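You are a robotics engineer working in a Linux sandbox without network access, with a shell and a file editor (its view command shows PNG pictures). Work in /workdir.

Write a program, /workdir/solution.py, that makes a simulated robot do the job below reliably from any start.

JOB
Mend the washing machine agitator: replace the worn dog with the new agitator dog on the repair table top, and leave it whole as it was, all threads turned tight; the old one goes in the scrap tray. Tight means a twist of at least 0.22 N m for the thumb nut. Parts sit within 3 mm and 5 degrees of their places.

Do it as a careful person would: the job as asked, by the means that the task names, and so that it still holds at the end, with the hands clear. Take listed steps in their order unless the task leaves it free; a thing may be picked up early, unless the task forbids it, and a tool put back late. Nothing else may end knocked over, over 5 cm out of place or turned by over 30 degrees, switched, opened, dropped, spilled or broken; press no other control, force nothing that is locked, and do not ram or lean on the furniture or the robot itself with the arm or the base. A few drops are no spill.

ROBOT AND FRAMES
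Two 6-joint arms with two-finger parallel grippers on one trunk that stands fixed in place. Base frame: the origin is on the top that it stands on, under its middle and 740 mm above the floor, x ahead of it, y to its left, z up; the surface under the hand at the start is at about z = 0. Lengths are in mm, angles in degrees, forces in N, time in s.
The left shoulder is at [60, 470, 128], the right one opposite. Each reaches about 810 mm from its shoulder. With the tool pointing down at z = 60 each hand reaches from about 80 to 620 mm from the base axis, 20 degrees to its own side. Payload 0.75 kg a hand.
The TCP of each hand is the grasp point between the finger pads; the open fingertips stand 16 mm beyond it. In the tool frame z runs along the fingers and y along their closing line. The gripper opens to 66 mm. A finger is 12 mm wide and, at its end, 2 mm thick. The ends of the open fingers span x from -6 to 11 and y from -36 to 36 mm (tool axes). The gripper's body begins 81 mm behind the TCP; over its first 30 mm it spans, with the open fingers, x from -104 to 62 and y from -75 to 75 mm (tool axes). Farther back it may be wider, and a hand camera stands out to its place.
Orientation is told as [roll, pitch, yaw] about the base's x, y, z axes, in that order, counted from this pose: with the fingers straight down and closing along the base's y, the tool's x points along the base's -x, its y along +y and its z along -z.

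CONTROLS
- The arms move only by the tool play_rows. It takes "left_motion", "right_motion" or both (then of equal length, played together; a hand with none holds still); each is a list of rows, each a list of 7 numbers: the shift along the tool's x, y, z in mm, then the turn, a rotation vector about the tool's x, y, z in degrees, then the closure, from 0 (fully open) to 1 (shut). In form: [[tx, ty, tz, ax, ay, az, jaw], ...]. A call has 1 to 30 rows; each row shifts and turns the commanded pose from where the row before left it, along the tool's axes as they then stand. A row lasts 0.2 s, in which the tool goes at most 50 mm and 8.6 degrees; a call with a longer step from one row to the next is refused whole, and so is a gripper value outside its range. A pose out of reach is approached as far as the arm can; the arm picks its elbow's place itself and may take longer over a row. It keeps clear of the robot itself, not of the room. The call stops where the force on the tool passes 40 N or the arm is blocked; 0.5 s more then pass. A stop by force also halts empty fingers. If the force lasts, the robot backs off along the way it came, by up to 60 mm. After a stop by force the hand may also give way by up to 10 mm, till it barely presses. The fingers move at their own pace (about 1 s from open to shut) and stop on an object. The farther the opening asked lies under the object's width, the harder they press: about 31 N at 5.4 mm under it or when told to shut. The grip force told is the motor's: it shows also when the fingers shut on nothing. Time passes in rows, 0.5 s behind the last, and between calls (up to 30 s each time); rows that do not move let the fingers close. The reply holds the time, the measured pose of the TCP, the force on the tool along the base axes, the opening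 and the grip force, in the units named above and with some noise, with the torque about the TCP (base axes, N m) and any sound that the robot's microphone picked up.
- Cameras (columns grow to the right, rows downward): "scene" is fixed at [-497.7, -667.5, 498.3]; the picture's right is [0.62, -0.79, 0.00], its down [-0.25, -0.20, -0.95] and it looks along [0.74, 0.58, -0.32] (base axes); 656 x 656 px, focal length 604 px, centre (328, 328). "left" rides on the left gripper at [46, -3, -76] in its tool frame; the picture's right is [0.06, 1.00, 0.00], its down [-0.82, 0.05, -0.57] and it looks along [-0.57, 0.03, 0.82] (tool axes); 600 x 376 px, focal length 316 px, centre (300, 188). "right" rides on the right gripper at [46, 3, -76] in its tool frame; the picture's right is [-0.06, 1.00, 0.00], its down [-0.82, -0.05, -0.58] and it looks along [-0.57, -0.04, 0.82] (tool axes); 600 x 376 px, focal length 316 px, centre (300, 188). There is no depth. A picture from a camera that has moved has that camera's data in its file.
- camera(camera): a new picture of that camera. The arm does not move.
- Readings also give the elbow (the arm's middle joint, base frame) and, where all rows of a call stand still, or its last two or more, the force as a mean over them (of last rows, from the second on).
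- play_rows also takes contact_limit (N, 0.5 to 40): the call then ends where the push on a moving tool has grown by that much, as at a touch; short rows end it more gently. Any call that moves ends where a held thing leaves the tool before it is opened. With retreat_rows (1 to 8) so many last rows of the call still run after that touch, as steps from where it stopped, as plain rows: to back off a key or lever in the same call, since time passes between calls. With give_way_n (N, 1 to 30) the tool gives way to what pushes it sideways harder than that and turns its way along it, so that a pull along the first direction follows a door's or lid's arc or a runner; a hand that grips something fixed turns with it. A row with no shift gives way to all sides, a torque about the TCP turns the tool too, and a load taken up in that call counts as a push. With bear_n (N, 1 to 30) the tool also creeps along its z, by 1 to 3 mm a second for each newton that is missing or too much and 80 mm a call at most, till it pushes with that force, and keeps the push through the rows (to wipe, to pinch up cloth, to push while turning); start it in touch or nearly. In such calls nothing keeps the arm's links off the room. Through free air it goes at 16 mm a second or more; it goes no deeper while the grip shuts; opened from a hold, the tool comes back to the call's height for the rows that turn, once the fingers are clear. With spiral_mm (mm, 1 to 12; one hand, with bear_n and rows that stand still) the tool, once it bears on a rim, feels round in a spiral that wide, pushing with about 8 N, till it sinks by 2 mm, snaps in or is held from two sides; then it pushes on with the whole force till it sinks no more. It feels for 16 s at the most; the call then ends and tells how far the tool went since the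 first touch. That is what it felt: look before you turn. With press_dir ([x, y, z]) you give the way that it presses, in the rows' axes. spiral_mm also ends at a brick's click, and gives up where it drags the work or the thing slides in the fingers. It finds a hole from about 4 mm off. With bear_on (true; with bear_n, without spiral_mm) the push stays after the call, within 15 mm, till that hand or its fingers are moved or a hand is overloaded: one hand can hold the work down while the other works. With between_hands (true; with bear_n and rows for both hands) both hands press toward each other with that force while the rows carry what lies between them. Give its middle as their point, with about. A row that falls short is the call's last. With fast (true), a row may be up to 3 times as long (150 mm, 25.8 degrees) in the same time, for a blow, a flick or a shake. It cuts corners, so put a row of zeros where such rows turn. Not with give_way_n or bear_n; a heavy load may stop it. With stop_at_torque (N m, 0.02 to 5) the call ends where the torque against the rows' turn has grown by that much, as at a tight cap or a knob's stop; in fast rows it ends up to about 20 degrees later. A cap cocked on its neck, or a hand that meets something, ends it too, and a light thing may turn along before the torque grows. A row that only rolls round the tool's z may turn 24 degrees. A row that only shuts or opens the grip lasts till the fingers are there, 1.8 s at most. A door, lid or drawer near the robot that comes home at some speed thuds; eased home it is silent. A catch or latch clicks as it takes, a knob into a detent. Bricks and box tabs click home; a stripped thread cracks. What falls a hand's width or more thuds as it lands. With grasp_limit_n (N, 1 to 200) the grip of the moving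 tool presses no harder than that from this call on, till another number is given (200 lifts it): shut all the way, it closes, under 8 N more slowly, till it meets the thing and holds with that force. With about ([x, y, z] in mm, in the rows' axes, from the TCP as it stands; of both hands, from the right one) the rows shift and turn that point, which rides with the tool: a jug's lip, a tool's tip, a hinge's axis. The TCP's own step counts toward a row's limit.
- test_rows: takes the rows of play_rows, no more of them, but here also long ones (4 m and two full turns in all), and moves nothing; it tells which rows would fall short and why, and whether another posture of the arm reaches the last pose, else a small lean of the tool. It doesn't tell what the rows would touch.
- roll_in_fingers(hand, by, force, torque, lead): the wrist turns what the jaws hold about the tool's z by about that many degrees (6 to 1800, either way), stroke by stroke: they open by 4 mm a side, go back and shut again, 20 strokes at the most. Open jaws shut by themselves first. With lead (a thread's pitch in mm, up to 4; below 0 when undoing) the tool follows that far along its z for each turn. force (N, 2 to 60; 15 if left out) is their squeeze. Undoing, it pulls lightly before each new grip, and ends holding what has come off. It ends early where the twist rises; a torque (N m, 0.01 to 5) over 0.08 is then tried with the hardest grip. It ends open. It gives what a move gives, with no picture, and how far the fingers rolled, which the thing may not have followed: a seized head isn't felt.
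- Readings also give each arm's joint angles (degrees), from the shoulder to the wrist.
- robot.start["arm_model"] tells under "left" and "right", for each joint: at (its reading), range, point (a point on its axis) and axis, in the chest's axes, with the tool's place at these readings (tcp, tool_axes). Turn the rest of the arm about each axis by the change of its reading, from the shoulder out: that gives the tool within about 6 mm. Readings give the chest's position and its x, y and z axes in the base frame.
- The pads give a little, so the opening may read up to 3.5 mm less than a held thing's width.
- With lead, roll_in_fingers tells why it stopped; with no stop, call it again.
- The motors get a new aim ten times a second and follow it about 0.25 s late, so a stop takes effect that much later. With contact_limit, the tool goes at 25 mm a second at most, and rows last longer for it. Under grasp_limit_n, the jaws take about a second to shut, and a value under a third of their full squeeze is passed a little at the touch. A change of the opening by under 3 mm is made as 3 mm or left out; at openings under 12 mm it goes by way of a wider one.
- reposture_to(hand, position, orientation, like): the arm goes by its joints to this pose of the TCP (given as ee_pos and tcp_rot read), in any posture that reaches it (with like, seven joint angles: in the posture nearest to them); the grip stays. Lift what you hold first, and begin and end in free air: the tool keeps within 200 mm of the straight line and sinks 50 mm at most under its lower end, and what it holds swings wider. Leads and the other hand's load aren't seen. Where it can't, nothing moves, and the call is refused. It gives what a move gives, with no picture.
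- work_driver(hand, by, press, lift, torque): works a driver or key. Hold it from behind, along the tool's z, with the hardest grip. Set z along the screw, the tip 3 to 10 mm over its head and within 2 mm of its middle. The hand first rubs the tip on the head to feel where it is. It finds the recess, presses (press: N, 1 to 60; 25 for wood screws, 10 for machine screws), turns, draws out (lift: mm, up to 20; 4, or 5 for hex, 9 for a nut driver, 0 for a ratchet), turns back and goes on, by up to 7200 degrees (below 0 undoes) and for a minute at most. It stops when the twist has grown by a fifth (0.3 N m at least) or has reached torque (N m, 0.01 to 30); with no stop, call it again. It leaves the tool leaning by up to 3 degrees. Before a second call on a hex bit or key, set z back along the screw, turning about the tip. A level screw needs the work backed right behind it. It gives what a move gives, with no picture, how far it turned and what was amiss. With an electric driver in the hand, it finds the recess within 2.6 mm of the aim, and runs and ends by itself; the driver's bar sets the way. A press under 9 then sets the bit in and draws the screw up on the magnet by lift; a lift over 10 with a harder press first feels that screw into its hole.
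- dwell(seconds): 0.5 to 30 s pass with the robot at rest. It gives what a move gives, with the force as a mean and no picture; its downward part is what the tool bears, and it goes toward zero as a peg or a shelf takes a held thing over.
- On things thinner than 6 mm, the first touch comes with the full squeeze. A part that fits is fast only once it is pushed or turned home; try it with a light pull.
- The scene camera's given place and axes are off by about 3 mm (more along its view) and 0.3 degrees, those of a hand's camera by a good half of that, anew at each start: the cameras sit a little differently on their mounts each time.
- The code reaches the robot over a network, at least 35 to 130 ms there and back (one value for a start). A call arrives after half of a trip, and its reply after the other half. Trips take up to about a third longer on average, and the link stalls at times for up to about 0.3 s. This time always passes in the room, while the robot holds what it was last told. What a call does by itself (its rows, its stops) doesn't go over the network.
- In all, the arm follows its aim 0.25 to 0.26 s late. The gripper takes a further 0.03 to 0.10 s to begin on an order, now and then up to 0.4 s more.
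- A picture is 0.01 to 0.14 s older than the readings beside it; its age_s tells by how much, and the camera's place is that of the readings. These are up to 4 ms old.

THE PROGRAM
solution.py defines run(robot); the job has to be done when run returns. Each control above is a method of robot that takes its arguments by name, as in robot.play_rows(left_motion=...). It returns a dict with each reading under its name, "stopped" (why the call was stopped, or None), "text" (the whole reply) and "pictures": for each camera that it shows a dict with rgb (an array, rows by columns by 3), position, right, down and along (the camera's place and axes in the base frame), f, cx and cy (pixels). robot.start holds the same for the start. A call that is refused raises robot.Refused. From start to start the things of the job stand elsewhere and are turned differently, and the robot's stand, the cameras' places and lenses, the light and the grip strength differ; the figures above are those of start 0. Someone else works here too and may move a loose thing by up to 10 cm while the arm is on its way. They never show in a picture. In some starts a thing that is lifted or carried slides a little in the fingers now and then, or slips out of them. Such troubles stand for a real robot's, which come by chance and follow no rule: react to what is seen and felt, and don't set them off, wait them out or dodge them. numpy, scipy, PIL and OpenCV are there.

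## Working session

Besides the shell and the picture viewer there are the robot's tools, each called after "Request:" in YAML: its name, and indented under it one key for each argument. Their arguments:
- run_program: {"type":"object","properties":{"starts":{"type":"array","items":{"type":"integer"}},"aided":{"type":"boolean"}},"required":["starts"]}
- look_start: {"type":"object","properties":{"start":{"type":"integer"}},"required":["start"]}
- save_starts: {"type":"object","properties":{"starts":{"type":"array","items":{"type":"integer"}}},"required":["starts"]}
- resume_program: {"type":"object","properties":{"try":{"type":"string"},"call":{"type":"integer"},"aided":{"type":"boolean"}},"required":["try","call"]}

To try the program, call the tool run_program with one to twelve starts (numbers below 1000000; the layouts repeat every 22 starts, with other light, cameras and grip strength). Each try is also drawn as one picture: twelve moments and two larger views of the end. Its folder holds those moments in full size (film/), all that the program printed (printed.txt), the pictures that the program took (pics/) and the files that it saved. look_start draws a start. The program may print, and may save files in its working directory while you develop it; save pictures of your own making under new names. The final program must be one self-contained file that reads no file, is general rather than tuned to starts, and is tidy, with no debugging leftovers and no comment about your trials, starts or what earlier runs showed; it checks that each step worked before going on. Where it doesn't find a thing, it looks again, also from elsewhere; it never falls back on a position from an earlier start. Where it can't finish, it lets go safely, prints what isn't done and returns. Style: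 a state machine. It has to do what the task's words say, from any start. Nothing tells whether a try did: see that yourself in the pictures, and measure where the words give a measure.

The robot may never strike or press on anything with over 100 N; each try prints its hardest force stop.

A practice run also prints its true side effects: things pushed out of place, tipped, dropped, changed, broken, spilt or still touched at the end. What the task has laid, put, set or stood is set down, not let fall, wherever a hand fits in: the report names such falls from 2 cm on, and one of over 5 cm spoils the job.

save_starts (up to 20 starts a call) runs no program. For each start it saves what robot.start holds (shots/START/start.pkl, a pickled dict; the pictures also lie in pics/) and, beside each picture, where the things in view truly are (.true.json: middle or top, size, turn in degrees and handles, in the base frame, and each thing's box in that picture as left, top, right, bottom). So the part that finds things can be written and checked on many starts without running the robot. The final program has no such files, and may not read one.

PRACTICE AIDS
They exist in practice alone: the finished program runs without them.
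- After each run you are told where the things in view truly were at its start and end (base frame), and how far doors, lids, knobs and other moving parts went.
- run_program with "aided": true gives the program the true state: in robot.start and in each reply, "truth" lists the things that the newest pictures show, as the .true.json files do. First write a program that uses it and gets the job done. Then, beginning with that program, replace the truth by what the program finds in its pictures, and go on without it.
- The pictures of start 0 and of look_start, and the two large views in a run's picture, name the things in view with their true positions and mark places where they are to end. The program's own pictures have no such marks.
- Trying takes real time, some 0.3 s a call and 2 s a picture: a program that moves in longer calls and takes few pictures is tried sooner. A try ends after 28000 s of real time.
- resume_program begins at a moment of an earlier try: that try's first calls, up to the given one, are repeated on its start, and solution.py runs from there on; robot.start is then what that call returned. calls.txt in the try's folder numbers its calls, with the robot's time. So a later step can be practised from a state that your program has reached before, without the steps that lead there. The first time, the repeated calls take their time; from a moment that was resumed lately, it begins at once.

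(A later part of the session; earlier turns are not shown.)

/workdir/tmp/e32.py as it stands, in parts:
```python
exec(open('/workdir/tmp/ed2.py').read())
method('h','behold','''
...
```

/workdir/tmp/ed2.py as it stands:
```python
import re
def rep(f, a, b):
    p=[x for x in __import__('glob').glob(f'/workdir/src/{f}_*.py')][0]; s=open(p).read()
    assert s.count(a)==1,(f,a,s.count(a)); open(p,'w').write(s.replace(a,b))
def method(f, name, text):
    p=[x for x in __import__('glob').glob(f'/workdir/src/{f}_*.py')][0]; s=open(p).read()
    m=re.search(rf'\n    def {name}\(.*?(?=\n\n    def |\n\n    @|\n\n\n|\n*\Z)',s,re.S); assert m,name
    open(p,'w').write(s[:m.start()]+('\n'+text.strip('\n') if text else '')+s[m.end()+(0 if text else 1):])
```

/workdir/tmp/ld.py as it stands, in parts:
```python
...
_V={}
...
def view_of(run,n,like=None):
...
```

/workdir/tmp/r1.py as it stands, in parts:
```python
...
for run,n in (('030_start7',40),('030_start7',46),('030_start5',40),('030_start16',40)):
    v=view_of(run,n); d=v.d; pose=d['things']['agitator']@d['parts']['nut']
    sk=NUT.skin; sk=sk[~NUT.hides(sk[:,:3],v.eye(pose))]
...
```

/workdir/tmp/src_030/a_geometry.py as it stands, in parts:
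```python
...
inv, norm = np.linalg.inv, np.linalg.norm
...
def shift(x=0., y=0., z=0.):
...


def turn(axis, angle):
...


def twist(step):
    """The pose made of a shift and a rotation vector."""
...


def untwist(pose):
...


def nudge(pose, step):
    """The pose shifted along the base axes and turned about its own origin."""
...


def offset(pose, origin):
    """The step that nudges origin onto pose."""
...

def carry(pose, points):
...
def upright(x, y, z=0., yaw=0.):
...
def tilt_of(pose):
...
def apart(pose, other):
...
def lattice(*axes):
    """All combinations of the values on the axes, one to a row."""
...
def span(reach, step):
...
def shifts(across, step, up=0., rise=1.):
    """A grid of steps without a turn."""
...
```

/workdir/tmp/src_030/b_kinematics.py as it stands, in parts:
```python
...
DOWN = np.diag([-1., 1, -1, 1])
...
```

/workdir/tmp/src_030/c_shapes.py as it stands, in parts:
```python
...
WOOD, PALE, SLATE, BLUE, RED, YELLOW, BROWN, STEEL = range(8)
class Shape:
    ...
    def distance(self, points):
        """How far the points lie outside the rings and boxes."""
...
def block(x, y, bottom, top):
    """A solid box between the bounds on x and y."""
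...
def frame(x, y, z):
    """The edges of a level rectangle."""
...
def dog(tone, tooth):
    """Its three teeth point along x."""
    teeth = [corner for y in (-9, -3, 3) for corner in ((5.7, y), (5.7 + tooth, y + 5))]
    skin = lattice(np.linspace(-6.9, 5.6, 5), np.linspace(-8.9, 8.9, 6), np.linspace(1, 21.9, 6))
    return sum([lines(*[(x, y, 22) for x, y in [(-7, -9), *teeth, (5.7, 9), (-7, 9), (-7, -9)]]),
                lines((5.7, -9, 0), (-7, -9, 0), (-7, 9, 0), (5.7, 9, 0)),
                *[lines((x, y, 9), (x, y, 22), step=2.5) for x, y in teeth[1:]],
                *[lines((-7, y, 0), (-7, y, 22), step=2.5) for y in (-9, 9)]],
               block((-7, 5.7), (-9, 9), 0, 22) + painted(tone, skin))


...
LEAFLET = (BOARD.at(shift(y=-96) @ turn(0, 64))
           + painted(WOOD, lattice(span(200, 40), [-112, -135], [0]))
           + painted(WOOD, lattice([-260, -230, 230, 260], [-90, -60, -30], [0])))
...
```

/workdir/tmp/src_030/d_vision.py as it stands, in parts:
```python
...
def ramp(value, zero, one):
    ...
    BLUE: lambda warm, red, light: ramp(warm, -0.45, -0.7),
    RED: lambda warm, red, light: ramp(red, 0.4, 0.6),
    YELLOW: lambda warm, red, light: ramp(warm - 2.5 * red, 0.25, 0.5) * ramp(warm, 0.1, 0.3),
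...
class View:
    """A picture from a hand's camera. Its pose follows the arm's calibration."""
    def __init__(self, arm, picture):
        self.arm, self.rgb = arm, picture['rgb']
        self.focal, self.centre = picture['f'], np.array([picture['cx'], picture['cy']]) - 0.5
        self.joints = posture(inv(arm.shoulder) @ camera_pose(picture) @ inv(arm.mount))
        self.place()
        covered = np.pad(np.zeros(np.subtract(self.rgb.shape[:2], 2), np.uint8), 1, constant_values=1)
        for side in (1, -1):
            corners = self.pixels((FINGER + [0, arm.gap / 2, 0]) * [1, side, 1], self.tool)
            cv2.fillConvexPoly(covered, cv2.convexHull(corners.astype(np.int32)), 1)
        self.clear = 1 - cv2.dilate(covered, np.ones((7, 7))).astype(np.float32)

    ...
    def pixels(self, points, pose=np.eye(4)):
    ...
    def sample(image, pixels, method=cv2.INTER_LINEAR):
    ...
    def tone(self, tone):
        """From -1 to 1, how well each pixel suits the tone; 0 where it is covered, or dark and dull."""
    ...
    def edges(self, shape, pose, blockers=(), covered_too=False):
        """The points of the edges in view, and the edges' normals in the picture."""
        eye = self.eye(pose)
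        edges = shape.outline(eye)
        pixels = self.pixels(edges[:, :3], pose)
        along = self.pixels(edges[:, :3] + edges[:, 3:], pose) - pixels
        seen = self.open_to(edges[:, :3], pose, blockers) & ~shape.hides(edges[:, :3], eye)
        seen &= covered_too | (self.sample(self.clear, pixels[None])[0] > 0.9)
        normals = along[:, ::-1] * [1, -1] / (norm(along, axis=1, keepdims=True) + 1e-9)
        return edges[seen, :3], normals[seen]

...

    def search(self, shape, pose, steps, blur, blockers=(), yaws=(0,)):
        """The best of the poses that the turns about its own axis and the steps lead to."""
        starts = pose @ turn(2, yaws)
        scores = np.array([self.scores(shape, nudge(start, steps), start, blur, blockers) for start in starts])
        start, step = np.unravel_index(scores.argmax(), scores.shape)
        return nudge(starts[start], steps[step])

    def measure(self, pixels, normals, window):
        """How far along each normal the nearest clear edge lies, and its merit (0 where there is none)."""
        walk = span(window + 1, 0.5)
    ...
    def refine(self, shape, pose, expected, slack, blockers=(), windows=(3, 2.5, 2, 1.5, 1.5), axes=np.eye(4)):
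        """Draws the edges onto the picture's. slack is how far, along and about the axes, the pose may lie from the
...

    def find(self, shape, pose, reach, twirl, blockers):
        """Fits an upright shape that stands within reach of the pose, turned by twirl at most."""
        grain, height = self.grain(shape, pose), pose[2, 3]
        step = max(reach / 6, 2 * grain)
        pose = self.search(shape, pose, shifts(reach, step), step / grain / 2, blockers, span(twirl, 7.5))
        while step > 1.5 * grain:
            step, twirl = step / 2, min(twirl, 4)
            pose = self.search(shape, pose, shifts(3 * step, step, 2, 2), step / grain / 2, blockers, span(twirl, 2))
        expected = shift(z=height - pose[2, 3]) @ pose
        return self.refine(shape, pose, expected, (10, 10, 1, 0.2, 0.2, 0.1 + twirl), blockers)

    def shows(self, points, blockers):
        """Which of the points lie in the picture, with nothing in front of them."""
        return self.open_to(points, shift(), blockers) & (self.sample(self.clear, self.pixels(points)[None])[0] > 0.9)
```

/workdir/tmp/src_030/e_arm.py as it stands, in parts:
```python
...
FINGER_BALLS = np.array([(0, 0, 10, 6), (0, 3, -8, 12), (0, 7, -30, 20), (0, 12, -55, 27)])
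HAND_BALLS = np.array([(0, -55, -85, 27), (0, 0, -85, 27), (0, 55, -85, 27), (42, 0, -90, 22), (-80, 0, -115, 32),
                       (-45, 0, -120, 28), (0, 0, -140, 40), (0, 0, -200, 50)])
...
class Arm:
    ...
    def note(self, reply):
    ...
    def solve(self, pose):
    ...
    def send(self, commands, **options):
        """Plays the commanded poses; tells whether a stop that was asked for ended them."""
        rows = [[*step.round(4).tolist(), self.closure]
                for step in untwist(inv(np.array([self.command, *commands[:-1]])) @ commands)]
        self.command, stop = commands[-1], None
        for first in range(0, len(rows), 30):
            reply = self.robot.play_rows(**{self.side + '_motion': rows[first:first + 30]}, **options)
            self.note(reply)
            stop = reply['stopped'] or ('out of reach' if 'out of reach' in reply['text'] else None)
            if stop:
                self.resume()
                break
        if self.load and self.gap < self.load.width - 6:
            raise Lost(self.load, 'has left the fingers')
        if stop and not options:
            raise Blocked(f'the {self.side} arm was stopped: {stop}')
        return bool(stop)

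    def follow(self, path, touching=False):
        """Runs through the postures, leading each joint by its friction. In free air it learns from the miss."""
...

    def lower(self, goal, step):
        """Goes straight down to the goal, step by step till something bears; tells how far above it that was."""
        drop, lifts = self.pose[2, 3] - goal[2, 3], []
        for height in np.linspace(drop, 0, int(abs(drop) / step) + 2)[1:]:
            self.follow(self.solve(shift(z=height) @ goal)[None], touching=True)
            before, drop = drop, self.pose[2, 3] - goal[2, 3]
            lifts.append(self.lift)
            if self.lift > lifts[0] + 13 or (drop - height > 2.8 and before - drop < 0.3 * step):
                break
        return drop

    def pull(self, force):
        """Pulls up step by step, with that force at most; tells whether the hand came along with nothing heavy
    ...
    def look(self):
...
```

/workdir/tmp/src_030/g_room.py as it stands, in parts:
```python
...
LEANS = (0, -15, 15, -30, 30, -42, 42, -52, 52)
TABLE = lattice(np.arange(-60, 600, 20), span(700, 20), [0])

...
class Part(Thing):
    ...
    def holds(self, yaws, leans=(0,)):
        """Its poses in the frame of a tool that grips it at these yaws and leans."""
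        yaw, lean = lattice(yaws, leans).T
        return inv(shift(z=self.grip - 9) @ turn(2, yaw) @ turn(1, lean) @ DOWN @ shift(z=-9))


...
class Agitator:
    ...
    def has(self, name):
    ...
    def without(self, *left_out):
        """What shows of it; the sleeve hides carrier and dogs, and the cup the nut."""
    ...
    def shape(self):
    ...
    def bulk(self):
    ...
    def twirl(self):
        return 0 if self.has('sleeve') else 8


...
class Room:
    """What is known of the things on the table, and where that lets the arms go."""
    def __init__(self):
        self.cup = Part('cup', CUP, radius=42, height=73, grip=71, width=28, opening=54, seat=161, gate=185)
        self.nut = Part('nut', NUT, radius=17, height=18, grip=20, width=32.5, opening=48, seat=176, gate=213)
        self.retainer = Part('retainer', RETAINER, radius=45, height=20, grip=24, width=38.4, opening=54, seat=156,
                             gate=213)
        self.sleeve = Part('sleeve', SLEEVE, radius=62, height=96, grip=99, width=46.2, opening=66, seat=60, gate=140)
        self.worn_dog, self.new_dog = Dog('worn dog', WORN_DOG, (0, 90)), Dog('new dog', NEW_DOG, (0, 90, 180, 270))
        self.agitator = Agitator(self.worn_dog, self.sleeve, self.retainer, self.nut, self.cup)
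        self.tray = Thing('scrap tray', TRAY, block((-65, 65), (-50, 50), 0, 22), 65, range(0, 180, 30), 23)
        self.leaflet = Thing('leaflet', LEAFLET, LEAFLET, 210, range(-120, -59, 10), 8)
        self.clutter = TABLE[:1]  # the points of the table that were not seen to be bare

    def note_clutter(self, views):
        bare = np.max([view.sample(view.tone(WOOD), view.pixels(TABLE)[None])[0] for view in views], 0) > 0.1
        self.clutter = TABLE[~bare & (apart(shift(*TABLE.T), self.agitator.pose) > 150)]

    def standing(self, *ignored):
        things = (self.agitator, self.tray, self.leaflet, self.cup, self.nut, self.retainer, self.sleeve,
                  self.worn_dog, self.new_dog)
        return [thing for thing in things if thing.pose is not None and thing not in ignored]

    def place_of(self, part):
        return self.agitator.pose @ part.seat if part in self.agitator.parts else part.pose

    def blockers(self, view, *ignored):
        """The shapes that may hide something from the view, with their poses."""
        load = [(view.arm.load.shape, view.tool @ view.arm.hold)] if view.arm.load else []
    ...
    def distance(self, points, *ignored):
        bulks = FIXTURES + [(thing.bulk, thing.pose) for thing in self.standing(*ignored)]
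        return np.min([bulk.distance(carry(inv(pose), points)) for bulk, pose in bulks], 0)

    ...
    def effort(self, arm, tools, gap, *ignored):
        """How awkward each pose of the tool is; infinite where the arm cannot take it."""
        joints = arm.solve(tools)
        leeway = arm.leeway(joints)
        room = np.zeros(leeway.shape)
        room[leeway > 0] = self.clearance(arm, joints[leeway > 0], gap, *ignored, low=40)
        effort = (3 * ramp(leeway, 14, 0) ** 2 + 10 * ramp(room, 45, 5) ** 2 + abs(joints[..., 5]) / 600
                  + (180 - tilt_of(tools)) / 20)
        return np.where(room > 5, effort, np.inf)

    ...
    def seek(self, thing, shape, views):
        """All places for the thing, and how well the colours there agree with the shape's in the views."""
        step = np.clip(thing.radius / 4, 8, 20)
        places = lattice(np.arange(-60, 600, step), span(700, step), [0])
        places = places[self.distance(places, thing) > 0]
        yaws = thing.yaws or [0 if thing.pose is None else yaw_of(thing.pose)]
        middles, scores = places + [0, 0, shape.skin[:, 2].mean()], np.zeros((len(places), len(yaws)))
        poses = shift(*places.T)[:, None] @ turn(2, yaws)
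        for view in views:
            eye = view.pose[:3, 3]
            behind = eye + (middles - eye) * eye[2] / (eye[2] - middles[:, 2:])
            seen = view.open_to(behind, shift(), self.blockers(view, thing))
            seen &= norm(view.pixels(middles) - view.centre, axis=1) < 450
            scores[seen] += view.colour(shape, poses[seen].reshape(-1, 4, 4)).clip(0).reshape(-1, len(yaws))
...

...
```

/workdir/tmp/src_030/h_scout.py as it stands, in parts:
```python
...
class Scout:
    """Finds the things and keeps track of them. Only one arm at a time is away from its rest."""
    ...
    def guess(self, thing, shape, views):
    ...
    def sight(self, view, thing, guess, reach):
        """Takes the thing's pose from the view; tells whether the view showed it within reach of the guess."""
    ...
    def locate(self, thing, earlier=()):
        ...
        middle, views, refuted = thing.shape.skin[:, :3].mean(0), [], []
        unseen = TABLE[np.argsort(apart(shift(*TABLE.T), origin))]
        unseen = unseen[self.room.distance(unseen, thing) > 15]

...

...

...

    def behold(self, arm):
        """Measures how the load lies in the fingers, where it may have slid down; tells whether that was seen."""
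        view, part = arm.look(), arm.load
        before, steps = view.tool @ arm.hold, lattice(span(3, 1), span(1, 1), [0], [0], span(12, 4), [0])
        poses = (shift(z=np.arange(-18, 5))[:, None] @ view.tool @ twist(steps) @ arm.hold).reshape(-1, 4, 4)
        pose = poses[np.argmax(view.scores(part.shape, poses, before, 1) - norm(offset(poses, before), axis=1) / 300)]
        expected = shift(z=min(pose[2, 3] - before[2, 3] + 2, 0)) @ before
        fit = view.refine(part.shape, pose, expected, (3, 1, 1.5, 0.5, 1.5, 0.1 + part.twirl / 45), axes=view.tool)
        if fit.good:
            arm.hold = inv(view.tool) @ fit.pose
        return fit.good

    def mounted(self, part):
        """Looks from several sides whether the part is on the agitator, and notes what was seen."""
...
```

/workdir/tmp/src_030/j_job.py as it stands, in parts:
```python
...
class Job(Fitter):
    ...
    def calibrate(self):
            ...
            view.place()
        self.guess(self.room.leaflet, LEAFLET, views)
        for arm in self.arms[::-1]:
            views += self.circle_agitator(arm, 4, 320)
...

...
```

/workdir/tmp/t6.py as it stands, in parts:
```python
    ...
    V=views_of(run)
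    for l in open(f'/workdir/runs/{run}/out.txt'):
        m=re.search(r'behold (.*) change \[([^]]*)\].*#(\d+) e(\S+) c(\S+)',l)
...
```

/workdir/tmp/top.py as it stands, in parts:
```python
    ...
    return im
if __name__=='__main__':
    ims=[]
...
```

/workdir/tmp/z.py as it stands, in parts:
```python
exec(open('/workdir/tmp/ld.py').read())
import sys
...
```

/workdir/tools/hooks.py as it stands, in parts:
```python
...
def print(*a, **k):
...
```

View /workdir/tmp/m.png

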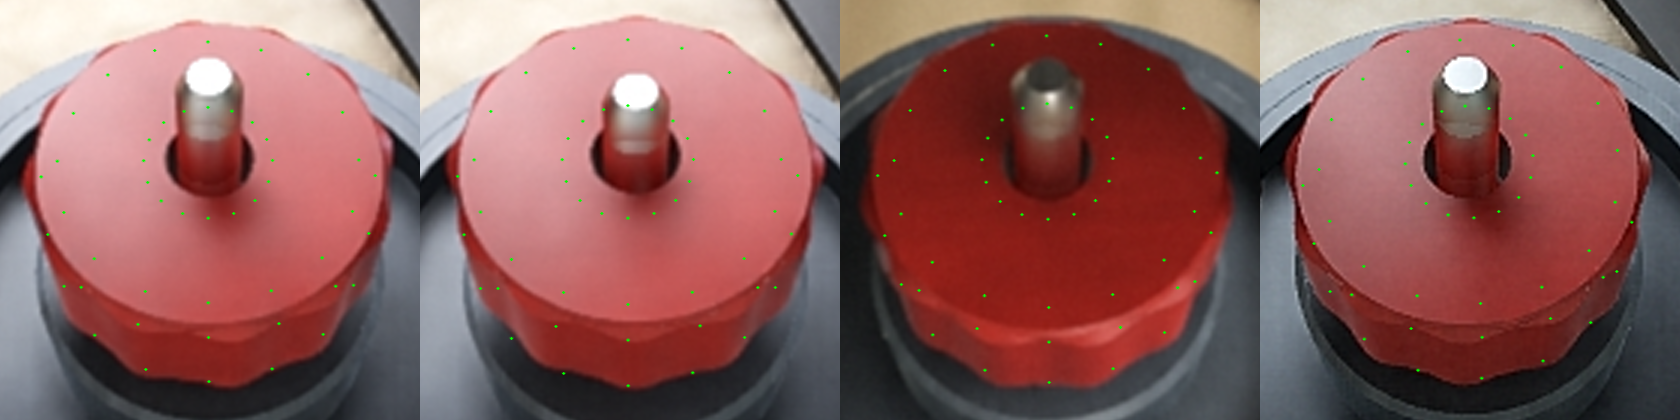

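```bash
cd /workdir; cat > tmp/e31.py <<'E'
exec(open('/workdir/tmp/ed2.py').read())
# shapes
rep('c','''                lines((5.7, -9, 0), (-7, -9, 0), (-7, 9, 0), (5.7, 9, 0)),
''','''                frame((-7, 5.7), (-9, 9), 0), block((5.7, 4.7 + tooth), (-9, 9), 7, 9),
''')
# vision
rep('d',"RED: lambda warm, red, light: ramp(red, 0.4, 0.6),","RED: lambda warm, red, light: ramp(red - 0.6 * warm, 0.1, 0.22) * ramp(red, 0.08, 0.2),")
rep('d','''        self.arm, self.rgb = arm, picture['rgb']
''','''        self.arm, self.rgb, self.gap = arm, picture['rgb'], arm.gap
''')
rep('d','''        seen &= covered_too | (self.sample(self.clear, pixels[None])[0] > 0.9)
''','''        between_fingers = abs(carry(inv(self.tool) @ pose, edges[:, :3])[:, 1]) < self.gap / 2 + 1.5
        seen &= covered_too | (self.sample(self.clear + self.inside, pixels[None])[0] > 1.9 - between_fingers)
''')
rep('d','''        covered = np.pad(np.zeros(np.subtract(self.rgb.shape[:2], 2), np.uint8), 1, constant_values=1)
''','''        self.inside = np.pad(np.ones(np.subtract(self.rgb.shape[:2], 8), np.float32), 4)
        covered = np.zeros(self.rgb.shape[:2], np.uint8)
''')
rep('d',"self.clear = 1 - cv2.dilate(covered, np.ones((7, 7))).astype(np.float32)","self.clear = self.inside * (1 - cv2.dilate(covered, np.ones((7, 7))))")
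method('d','search','''
    def search(self, shape, pose, steps, blur, blockers=(), yaws=(0,)):
        """The best of the poses that the turns about its own axis and the steps lead to; the least turn if in doubt."""
        starts = pose @ turn(2, yaws)
        scores = np.array([self.scores(shape, nudge(start, steps), start, blur, blockers) - abs(yaw) / 3000
                           for start, yaw in zip(starts, yaws)])
        start, step = np.unravel_index(scores.argmax(), scores.shape)
        return nudge(starts[start], steps[step])
''')
method('d','find','''
    def find(self, shape, pose, reach, twirl, blockers):
        """Fits an upright shape that stands within reach of the pose, turned by twirl at most. Seen from the side, it
        may also stand higher or lower than it should."""
        grain, height, eye = self.grain(shape, pose), pose[2, 3], self.eye(pose)
        step, sideways = max(reach / 6, 2 * grain), ramp(eye[2] / norm(eye), 0.6, 0.4)
        steps = shifts(reach, step, 12 * sideways, step)
        pose = self.search(shape, pose, steps, step / grain / 2, blockers, span(twirl, 7.5))
        while step > 1.5 * grain:
            step, twirl = step / 2, min(twirl, 4)
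            pose = self.search(shape, pose, shifts(3 * step, step, 2, 2), step / grain / 2, blockers, span(twirl, 2))
        expected = shift(z=height - pose[2, 3]) @ pose
        return self.refine(shape, pose, expected, (10, 10, 1 + 5 * sideways, 0.2, 0.2, 0.1 + twirl), blockers)
''')
# arm
rep('e',"(42, 0, -90, 22)","(52, 0, -84, 26)")
rep('e','''        rows = [[*step.round(4).tolist(), self.closure]
                for step in untwist(inv(np.array([self.command, *commands[:-1]])) @ commands)]
        self.command, stop = commands[-1], None
        for first in range(0, len(rows), 30):
            reply = self.robot.play_rows(**{self.side + '_motion': rows[first:first + 30]}, **options)
            self.note(reply)
''','''        poses, stop = [self.command], None
        for command in commands:
            step = untwist(inv(poses[-1]) @ command)
            count = int(max(norm(step[:3]) / 48, norm(step[3:]) / (8.2 if norm(step[3:5]) > 1e-5 else 23))) + 1
            poses += list(poses[-1] @ twist(np.linspace(0, 1, count + 1)[1:, None] * step))
        for first in range(0, len(poses) - 1, 30):
            leg = np.array(poses[first:first + 31])
            rows = [[*step.round(4).tolist(), self.closure] for step in untwist(inv(leg[:-1]) @ leg[1:])]
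            reply = self.robot.play_rows(**{self.side + '_motion': rows}, **options)
            self.command = leg[-1]
            self.note(reply)
''')
method('e','lower','''
    def lower(self, goal, step):
        """Goes straight down to the goal, step by step till something bears; tells how far above it that was."""
        drop = self.pose[2, 3] - goal[2, 3]
        for height in np.linspace(drop, 0, int(abs(drop) / step) + 2)[1:]:
            self.follow(self.solve(shift(z=height) @ goal)[None], touching=True)
            before, drop = drop, self.pose[2, 3] - goal[2, 3]
            lagging = drop - height > 2.8 and before - drop < 0.3 * step
            if self.lift > (6 if lagging else 16):
                break
        return drop
''')
# room
rep('g',"TABLE = lattice(np.arange(-60, 600, 20), span(700, 20), [0])","TABLE = lattice(np.arange(-60, 760, 20), span(700, 20), [0])")
rep('g','''        return inv(shift(z=self.grip - 9) @ turn(2, yaw) @ turn(1, lean) @ DOWN @ shift(z=-9))''',
'''        height = self.grip - 9 + 4 * np.sin(np.radians(abs(lean)))
        return inv(shift(z=height) @ turn(2, yaw) @ turn(1, lean) @ DOWN @ shift(z=-9))''')
rep('g',"        return 0 if self.has('sleeve') else 8","        return 0 if self.has('sleeve') else 45")
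rep('g','''        self.clutter = TABLE[:1]  # the points of the table that were not seen to be bare
''','''        self.clutter = TABLE[:1]  # the points of the table that were not seen to be bare
        self.table, self.wall = TABLE, 560.  # the points of the table, and how far ahead the wall behind it stands

    @staticmethod
    def bare(views):
        return np.max([view.sample(view.tone(WOOD), view.pixels(TABLE)[None])[0] for view in views], 0) > 0.1

    def note_table(self, views):
        """The table ends where hardly any wood is seen."""
        inside, bare = np.ones(len(TABLE), bool), self.bare(views)
        for along in TABLE.T[:2]:
            lines, counts = np.unique(along[bare], return_counts=True)
            lines = lines[counts > counts.max() / 4]
            inside &= (along >= lines.min()) & (along <= lines.max())
        self.table, self.wall = TABLE[inside], TABLE[inside, 0].max()
''')
method('g','note_clutter','''
    def note_clutter(self, views):
        self.clutter = TABLE[~self.bare(views) & (apart(shift(*TABLE.T), self.agitator.pose) > 150)]
''')
rep('g','''        return np.min([bulk.distance(carry(inv(pose), points)) for bulk, pose in bulks], 0)''',
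'''        return np.min([self.wall - points[..., 0], *(bulk.distance(carry(inv(at), points)) for bulk, at in bulks)], 0)''')
rep('g',"places = lattice(np.arange(-60, 600, step), span(700, step), [0])","places = lattice(np.arange(-60, self.wall, step), span(700, step), [0])")
rep('g',"+ (180 - tilt_of(tools)) / 20)","+ (180 - tilt_of(tools)) / 20 + 3 * ramp(tilt_of(tools), 150, 125) ** 2)")
# scout
rep('h','''        unseen = TABLE[np.argsort(apart(shift(*TABLE.T), origin))]
''','''        unseen = self.room.table[np.argsort(apart(shift(*self.room.table.T), origin))]
''')
method('h','behold','''
    def behold(self, arm):
        """Measures how the load lies in the fingers, where it may have slid down; tells whether that was seen."""
        view, part = arm.look(), arm.load
        before, steps = view.tool @ arm.hold, lattice(span(3, 1), span(1, 1), [0], [0], [0], [0])
        poses = (shift(z=np.arange(-18, 5))[:, None] @ view.tool @ twist(steps) @ arm.hold).reshape(-1, 4, 4)
        pose = poses[np.argmax(view.scores(part.shape, poses, before, 1) - norm(offset(poses, before), axis=1) / 300)]
        expected = shift(z=min(pose[2, 3] - before[2, 3] + 2, 0)) @ before
        fit = view.refine(part.shape, pose, expected, (3, 1, 2, 0.5, 0.8, 0.1 + part.twirl / 45), axes=view.tool)
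        if fit.good:
            arm.hold = inv(view.tool) @ fit.pose
        return fit.good
''')
rep('j','''        self.guess(self.room.leaflet, LEAFLET, views)
''','''        self.room.note_table(views)
        self.guess(self.room.leaflet, LEAFLET, views)
''')
E
python3 tmp/e31.py && cat > tmp/t7.py <<'E'
exec(open('/workdir/tmp/ld.py').read())
import re
R=Room()
for r in (4,3,5,7,8,11,16):
    run=f'030_start{r}'; L=open(f'/workdir/runs/{run}/out.txt').read().split('\n')
    i=[k for k,l in enumerate(L) if re.search('insert \w+ new dog',l)][0]
    b=[l for l in L[:i] if 'behold new dog' in l][-1]; c=[l for l in L[i:] if 'behold new dog' in l][0]; lo=[l for l in L[i:] if ' lower ' in l][0]
    zc=float(re.search(r' at \([^,]*,[^,]*,([^|]*)',lo)[1]); hold=None; out=''
    for l in (b,c):
        v=view_of(run,int(re.search(r'#(\d+)',l)[1])); a=v.arm; a.load=R.new_dog; a.look=lambda:v
        if hold is not None: a.hold=hold
        g=Scout.behold(None,a); hold=a.hold; out+=f" {g} {hold[:3,3]} old {re.search(r'hold (.[^]]*])',l[l.index('change'):])[1]}"
    print(r,out,'touch',round(zc-hold[2,3]-112-v.d['things']['agitator'][2,3],1)); _V.clear()
E
python3 tmp/t7.py; python3 tmp/z.py 030_start4:74 030_start4:75 030_start5:70 030_start11:78 030_start1:71 030_start3:75
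```

```text
4  True [ 0.43  0.87 23.64] old [-1.18  0.65 25.77] True [ 1.03  0.92 22.83] old [-0.71  1.03 24.84] touch 4.9
3  True [ 0.58  0.2  25.34] old [ 0.95  0.16 25.02] True [ 1.76  0.07 23.88] old [ 2.22 -0.03 23.45] touch 1.0
5  True [-1.46 -0.72 27.76] old [-1.02 -0.6  27.52] True [-0.56 -0.38 26.56] old [-0.32 -0.37 26.32] touch 0.2
7  True [-0.69 -0.86 23.92] old [ 0.44 -1.07 22.61] True [-0.03 -0.71 23.54] old [ 0.4  -0.53 23.12] touch -0.8
8  True [-0.13 -0.08 24.7 ] old [-0.54  0.42 25.58] True [ 0.36 -0.06 24.28] old [ 0.39  0.18 24.5 ] touch 0.7
11  True [-1.92  0.56 27.45] old [-0.47  0.55 26.52] True [-0.7   0.35 25.62] old [ 0.83  0.51 24.36] touch 0.2
16  True [ 0.    0.24 25.81] old [ 0.14  0.35 25.46] True [ 0.06  0.12 25.92] old [ 0.44  0.33 25.33] touch -1.2/workdir/tmp/t7.py:6: SyntaxWarning: invalid escape sequence '\w'
  i=[k for k,l in enumerate(L) if re.search('insert \w+ new dog',l)][0]
```

View /workdir/tmp/m.png

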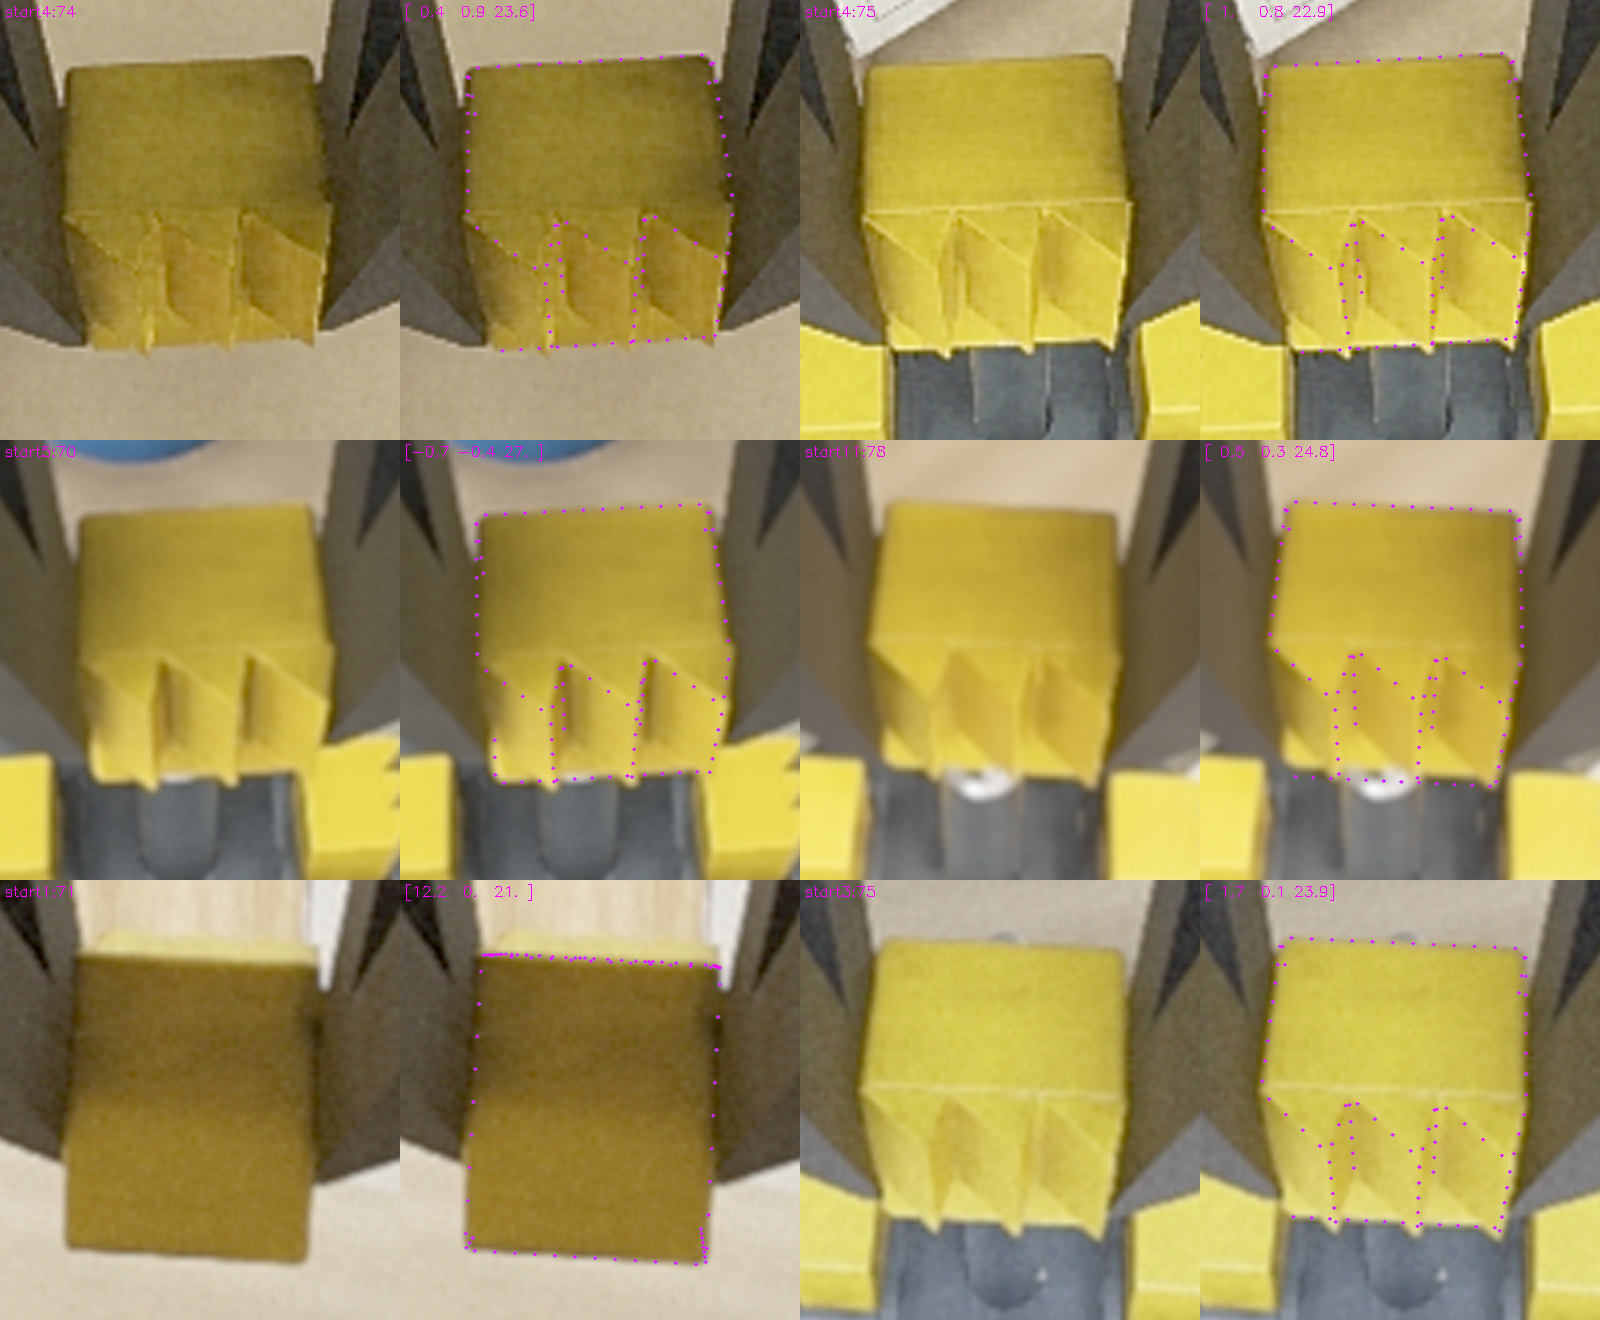

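```bash
cd /workdir; cat > tmp/e32.py <<'E'
exec(open('/workdir/tmp/ed2.py').read())
rep('h',"(3, 1, 2, 0.5, 0.8, 0.1","(3, 1, 2, 0.5, 1.5, 0.1")
E
python3 tmp/e32.py; cat > tmp/t8.py <<'E'
exec(open('/workdir/tmp/ld.py').read())
import re,time
def room_of(v):
    R=Room(); T={t.name:t for t in (R.cup,R.nut,R.retainer,R.sleeve,R.worn_dog,R.new_dog,R.agitator,R.tray,R.leaflet)}
    for k,p in v.d['things'].items(): T[k].pose=p
    R.agitator.parts=[T[k] for k in v.d['parts']]
    for k,s in v.d['parts'].items(): T[k].seat=s
    v.arm.load=T.get(v.d['load']); S=Scout.__new__(Scout); S.room=R; S.agitator=R.agitator
    return S,R,T
if __name__=='__main__':
  for f in sorted(glob.glob('/workdir/runs/029_*/out.txt')+glob.glob('/workdir/runs/030_*/out.txt')):
    run=f.split('/')[-2]; L=open(f).read().split('\n'); out=[]
    for k,l in enumerate(L):
        m=re.search(r'gauge (\w+ dog) -> (\S+) .*(T\(.*\)) #(\d+)',l)
        if not m: continue
        v=view_of(run,int(m[4])); S,R,T=room_of(v); A=R.agitator; part=T[m[1]]
        x,y,z,w=map(float,re.search(r'-> True \(([^,]*),([^,]*),([^|]*)\|([^,]*)',L[k-1]).groups()); A.pose=upright(x,y,z,w)
        if part not in A.parts: A.parts.append(part)
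        res=''
        for P,sh in ((part,part.shape),):
            place,bl=A.pose@part.seat,[(A.without(part),A.pose)]
            for nm,pl in (('seat',place),('rim',shift(z=-5)@place)):
                pose=v.search(sh,pl,shifts(1.5,.5),.5,bl,span(3,3)); fit=v.refine(sh,pose,pose,(1,1,.3,.5,.5,2),bl)
                res+=f' {nm} e{fit.edges:.2f} c{fit.colour:.2f} {(inv(pl)@fit.pose)[:3,3] if fit.pose is not None else ""}'
        print(run[4:],m[4],m[1],m[3],'old',m[2],res)
    _V.clear()
E
python3 tmp/t8.py
```

```text
(no output)
```

```bash
cd /workdir; cat > tmp/t9.py <<'E'
__name__='x'; exec(open('/workdir/tmp/t8.py').read())
import sys
# replay all sights; report differences against the logged ones
for f in sorted(sum((glob.glob(f'/workdir/runs/{r}/out.txt') for r in sys.argv[1:]),[])):
    run=f.split('/')[-2]; n=0; t0=time.time()
    for l in open(f):
        m=re.search(r'sight +([a-z ]+) \(([^,]*),([^,]*),([^|]*)\|([^,]*),[^)]*\) (\S+) -> (\w+) (None|\(\S+\)) (T\S*)? ?#(\d+) e(\S+) c(\S+)',l)
        if not m: continue
        v=view_of(run,int(m[10])); S,R,T=room_of(v); t=T[m[1]]; g=upright(*map(float,m.groups()[1:5]))
        if t.pose is None and t in R.agitator.parts: continue
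        fits=[]; rf=View.refine
        def spy(*a,**k): fits.append(rf(*a,**k)); return fits[-1]
        View.refine=spy; ok=S.sight(v,t,g,float(m[6])); View.refine=rf; n+=1
        b=max(fits,key=lambda f:f.edges+f.colour/4)
        if ok and m[7]=='True':
            x,y,z,w=map(float,re.match(r'\(([^,]*),([^,]*),([^|]*)\|([^,]*)',m[8]).groups()); d=offset(t.pose,upright(x,y,z,w))
            if abs(d[:3]).max()<.8 and abs(d[5])<2 and b.edges>float(m[11])-.1: continue
        else: d=None
        print(run[4:],m[10],m[1],'was',m[7],m[8],m[9],m[11],m[12],'now',ok,d if d is None else d[[0,1,2,5]],f'e{b.edges:.2f} c{b.colour:.2f}',flush=True)
    print(run,n,f'{time.time()-t0:.0f}s',flush=True); _V.clear()
E
(python3 tmp/t9.py '030_start1*' > tmp/o1.txt 2>&1 &  python3 tmp/t9.py '030_start[3-8]' > tmp/o2.txt 2>&1; wait); cat tmp/o1.txt tmp/o2.txt | cut -c1-190
```

```text
start1 67 worn dog was True (247.7,481.5,7.7|177.7,0.0) T(250,482,4|176,0) 0.79 0.38 now True [ 0.45 -0.   -0.6  -0.08] e0.66 c0.42
start1 70 new dog was True (57.1,-68.8,-1.1|-149.4,0.0) T(52,-67,0|-149,0) 0.84 -0.16 now True [-5.7  -3.56 -2.59  0.88] e0.79 c0.25
030_start1 33 8s
start11 68 worn dog was True (252.2,479.6,4.5|-177.7,0.0) T(246,476,4|-177,0) 0.71 0.49 now True [ 1.12  0.23 -1.83  0.88] e0.70 c0.59
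start11 94 nut was False (515.0,450.3,3.0|-180.0,0.0) None 0.03 -0.88 now False None e0.03 c-0.88
start11 95 nut was False (515.0,450.3,3.0|-180.0,0.0) None 0.00 -1.00 now False None e0.00 c-1.00
030_start11 69 14s
start12 29 cup was False (182.8,69.0,0.0|0.7,0.0) T(124,246,-6|-140,90) 0.00 -1.00 now False None e0.00 c-1.00
start12 32 cup was False (182.8,69.0,0.0|0.7,0.0) T(124,246,-6|-140,90) 0.22 0.69 now False None e0.22 c0.69
start12 33 cup was False (182.8,69.0,0.0|0.7,0.0) T(124,246,-6|-140,90) 0.23 0.82 now False None e0.24 c0.81
start12 34 cup was False (182.8,69.0,0.0|0.7,0.0) T(124,246,-6|-140,90) 0.25 0.43 now False None e0.24 c0.40
start12 35 cup was False (182.8,69.0,0.0|0.7,0.0) T(124,246,-6|-140,90) 0.31 0.38 now False None e0.30 c0.38
start12 36 cup was False (182.8,69.0,0.0|0.7,0.0) T(124,246,-6|-140,90) 0.17 0.66 now False None e0.17 c0.66
start12 37 cup was False (182.8,69.0,0.0|0.7,0.0) T(124,246,-6|-140,90) 0.20 0.37 now False None e0.21 c0.37
start12 38 cup was False (182.8,69.0,0.0|0.7,0.0) T(124,246,-6|-140,90) 0.26 0.66 now False None e0.26 c0.66
start12 39 cup was False (182.8,69.0,0.0|0.7,0.0) T(124,246,-6|-140,90) 0.31 0.69 now False None e0.28 c0.69
start12 40 cup was False (182.8,69.0,0.0|0.7,0.0) T(124,246,-6|-140,90) 0.22 0.78 now False None e0.22 c0.78
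start12 41 cup was False (182.8,69.0,0.0|0.7,0.0) T(124,246,-6|-140,90) 0.21 0.36 now False None e0.21 c0.36
start12 42 cup was False (182.8,69.0,0.0|0.7,0.0) T(124,246,-6|-140,90) 0.19 0.45 now False None e0.19 c0.44
start12 44 cup was False (182.8,69.0,0.0|0.7,0.0) T(124,246,-6|-140,90) 0.20 -0.60 now False None e0.20 c-0.60
start12 47 cup was False (182.8,69.0,0.0|0.7,0.0) T(124,246,-6|-140,90) 0.24 0.86 now False None e0.24 c0.86
start12 48 cup was False (182.8,69.0,0.0|0.7,0.0) T(124,246,-6|-140,90) 0.13 0.69 now False None e0.13 c0.68
start12 49 cup was False (182.8,69.0,0.0|0.7,0.0) T(124,246,-6|-140,90) 0.29 0.47 now False None e0.28 c0.47
start12 50 cup was False (182.8,69.0,0.0|0.7,0.0) T(124,246,-6|-140,90) 0.28 0.44 now False None e0.28 c0.46
start12 51 cup was False (182.8,69.0,0.0|0.7,0.0) T(124,246,-6|-140,90) 0.19 0.63 now False None e0.18 c0.64
start12 52 cup was False (182.8,69.0,0.0|0.7,0.0) T(124,246,-6|-140,90) 0.34 0.87 now False None e0.35 c0.88
start12 53 cup was False (182.8,69.0,0.0|0.7,0.0) T(124,246,-6|-140,90) 0.32 0.84 now False None e0.31 c0.84
start12 54 cup was False (182.8,69.0,0.0|0.7,0.0) T(124,246,-6|-140,90) 0.17 0.34 now False None e0.16 c0.34
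start12 55 cup was False (182.8,69.0,0.0|0.7,0.0) T(124,246,-6|-140,90) 0.26 0.84 now False None e0.26 c0.84
start12 56 cup was False (182.8,69.0,0.0|0.7,0.0) T(124,246,-6|-140,90) 0.24 0.67 now False None e0.23 c0.67
start12 57 cup was False (182.8,69.0,0.0|0.7,0.0) T(124,246,-6|-140,90) 0.18 0.41 now False None e0.18 c0.41
start12 59 cup was False (182.8,69.0,0.0|0.7,0.0) T(124,246,-6|-140,90) 0.19 -0.70 now False None e0.21 c-0.69
start12 62 cup was False (182.8,69.0,0.0|0.7,0.0) T(124,246,-6|-140,90) 0.15 0.62 now False None e0.15 c0.66
start12 63 cup was False (182.8,69.0,0.0|0.7,0.0) T(124,246,-6|-140,90) 0.25 0.91 now False None e0.25 c0.91
start12 64 cup was False (182.8,69.0,0.0|0.7,0.0) T(124,246,-6|-140,90) 0.28 0.75 now False None e0.30 c0.77
start12 65 cup was False (182.8,69.0,0.0|0.7,0.0) T(124,246,-6|-140,90) 0.38 0.27 now False None e0.38 c0.27
start12 66 cup was False (182.8,69.0,0.0|0.7,0.0) T(124,246,-6|-140,90) 0.17 0.61 now False None e0.18 c0.61
start12 67 cup was False (182.8,69.0,0.0|0.7,0.0) T(124,246,-6|-140,90) 0.21 0.66 now False None e0.21 c0.65
start12 68 cup was False (182.8,69.0,0.0|0.7,0.0) T(124,246,-6|-140,90) 0.28 0.69 now False None e0.28 c0.69
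start12 69 cup was False (182.8,69.0,0.0|0.7,0.0) T(124,246,-6|-140,90) 0.23 0.89 now False None e0.23 c0.88
start12 70 cup was False (182.8,69.0,0.0|0.7,0.0) T(124,246,-6|-140,90) 0.38 0.91 now False None e0.39 c0.91
start12 71 cup was False (182.8,69.0,0.0|0.7,0.0) T(124,246,-6|-140,90) 0.30 0.59 now False None e0.30 c0.59
start12 72 cup was False (182.8,69.0,0.0|0.7,0.0) T(124,246,-6|-140,90) 0.26 0.78 now False None e0.25 c0.79
start12 74 cup was False (182.8,69.0,0.0|0.7,0.0) T(124,246,-6|-140,90) 0.39 -0.88 now False None e0.38 c-0.88
start12 77 cup was False (182.8,69.0,0.0|0.7,0.0) T(124,246,-6|-140,90) 0.25 0.98 now False None e0.25 c0.98
start12 78 cup was False (182.8,69.0,0.0|0.7,0.0) T(124,246,-6|-140,90) 0.18 0.65 now False None e0.19 c0.65
start12 79 cup was False (182.8,69.0,0.0|0.7,0.0) T(124,246,-6|-140,90) 0.26 0.43 now False None e0.25 c0.43
start12 80 cup was False (182.8,69.0,0.0|0.7,0.0) T(124,246,-6|-140,90) 0.32 0.29 now False None e0.32 c0.29
start12 81 cup was False (182.8,69.0,0.0|0.7,0.0) T(124,246,-6|-140,90) 0.19 0.66 now False None e0.19 c0.66
start12 82 cup was False (182.8,69.0,0.0|0.7,0.0) T(124,246,-6|-140,90) 0.27 0.58 now False None e0.27 c0.58
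030_start12 54 6s
030_start14 5 1s
start15 62 agitator was False (234.7,-138.4,1.4|-0.0,0.0) T(238,-138,0|-117,0) 0.50 -0.00 now True None e0.60 c0.16
start15 76 agitator was False (234.7,-138.4,1.4|-0.0,0.0) T(238,-138,0|-117,0) 0.52 0.03 now True None e0.60 c0.19
start15 90 agitator was False (234.7,-138.4,1.4|-0.0,0.0) T(238,-138,0|-117,0) 0.49 0.03 now True None e0.62 c0.18
start15 104 agitator was False (234.7,-138.4,1.4|-0.0,0.0) T(238,-138,0|-117,0) 0.50 0.09 now True None e0.59 c0.16
start15 118 agitator was False (234.7,-138.4,1.4|-0.0,0.0) T(238,-138,0|-117,0) 0.50 0.05 now True None e0.58 c0.16
030_start15 33 7s
start16 63 scrap tray was True (281.9,502.8,-0.0|53.7,0.0) T(288,500,0|-128,0) 0.65 0.56 now True [-0.34 -0.96  1.17  0.2 ] e0.62 c0.56
start16 84 retainer was False (490.4,498.3,-0.2|59.8,0.0) T(434,478,0|-9,0) 0.13 -0.34 now False None e0.12 c-0.33
start16 85 retainer was False (490.4,498.3,-0.2|59.8,0.0) T(434,478,0|-9,0) 0.33 0.04 now False None e0.33 c0.04
030_start16 69 13s
start18 22 new dog was True (12.9,-193.0,0.3|16.6,0.0) T(19,-205,0|105,0) 0.52 0.60 now True [-0.45 -0.29 -0.27  6.11] e0.51 c0.60
start18 83 new dog was True (9.4,-194.6,-0.4|105.3,0.0) T(19,-205,0|105,0) 0.80 0.69 now True [ 2.26  0.49  1.09 -3.77] e0.67 c0.57
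start18 84 new dog was True (11.1,-194.1,0.4|100.8,0.0) T(19,-205,0|105,0) 0.61 0.67 now True [ 1.87 -0.01  0.86  3.68] e0.78 c0.43
start18 85 new dog was True (10.5,-192.5,0.8|92.4,0.0) T(19,-205,0|105,0) 0.60 0.53 now True [-2.97 -0.25 -0.27 -1.92] e0.64 c0.77
030_start18 53 16s
start3 65 worn dog was True (256.6,542.5,2.6|-171.2,0.0) T(260,536,4|-171,0) 0.73 0.38 now True [ 0.8   0.18 -0.98  0.75] e0.71 c0.45
030_start3 64 13s
030_start4 65 13s
030_start5 61 11s
start7 21 scrap tray was True (273.4,483.4,-3.5|100.0,0.0) T(270,486,0|-80,0) 0.92 0.74 now True [-2.32  0.98  4.28  0.07] e0.86 c0.72
start7 68 scrap tray was True (279.1,484.6,-1.2|100.0,0.0) T(270,486,0|-80,0) 0.79 0.62 now True [-3.53 -0.57  0.05 -0.08] e0.81 c0.65
start7 70 worn dog was True (280.1,484.3,5.0|-171.2,0.0) T(277,486,4|-170,0) 0.80 0.49 now True [ 1.02  0.3  -1.52  0.77] e0.76 c0.60
030_start7 65 13s
start8 90 nut was True (238.7,400.0,3.3|-120.2,0.0) T(231,401,0|75,0) 0.65 0.87 now True [-0.24 -0.5   1.23 -0.  ] e0.69 c0.87
030_start8 64 12s
```

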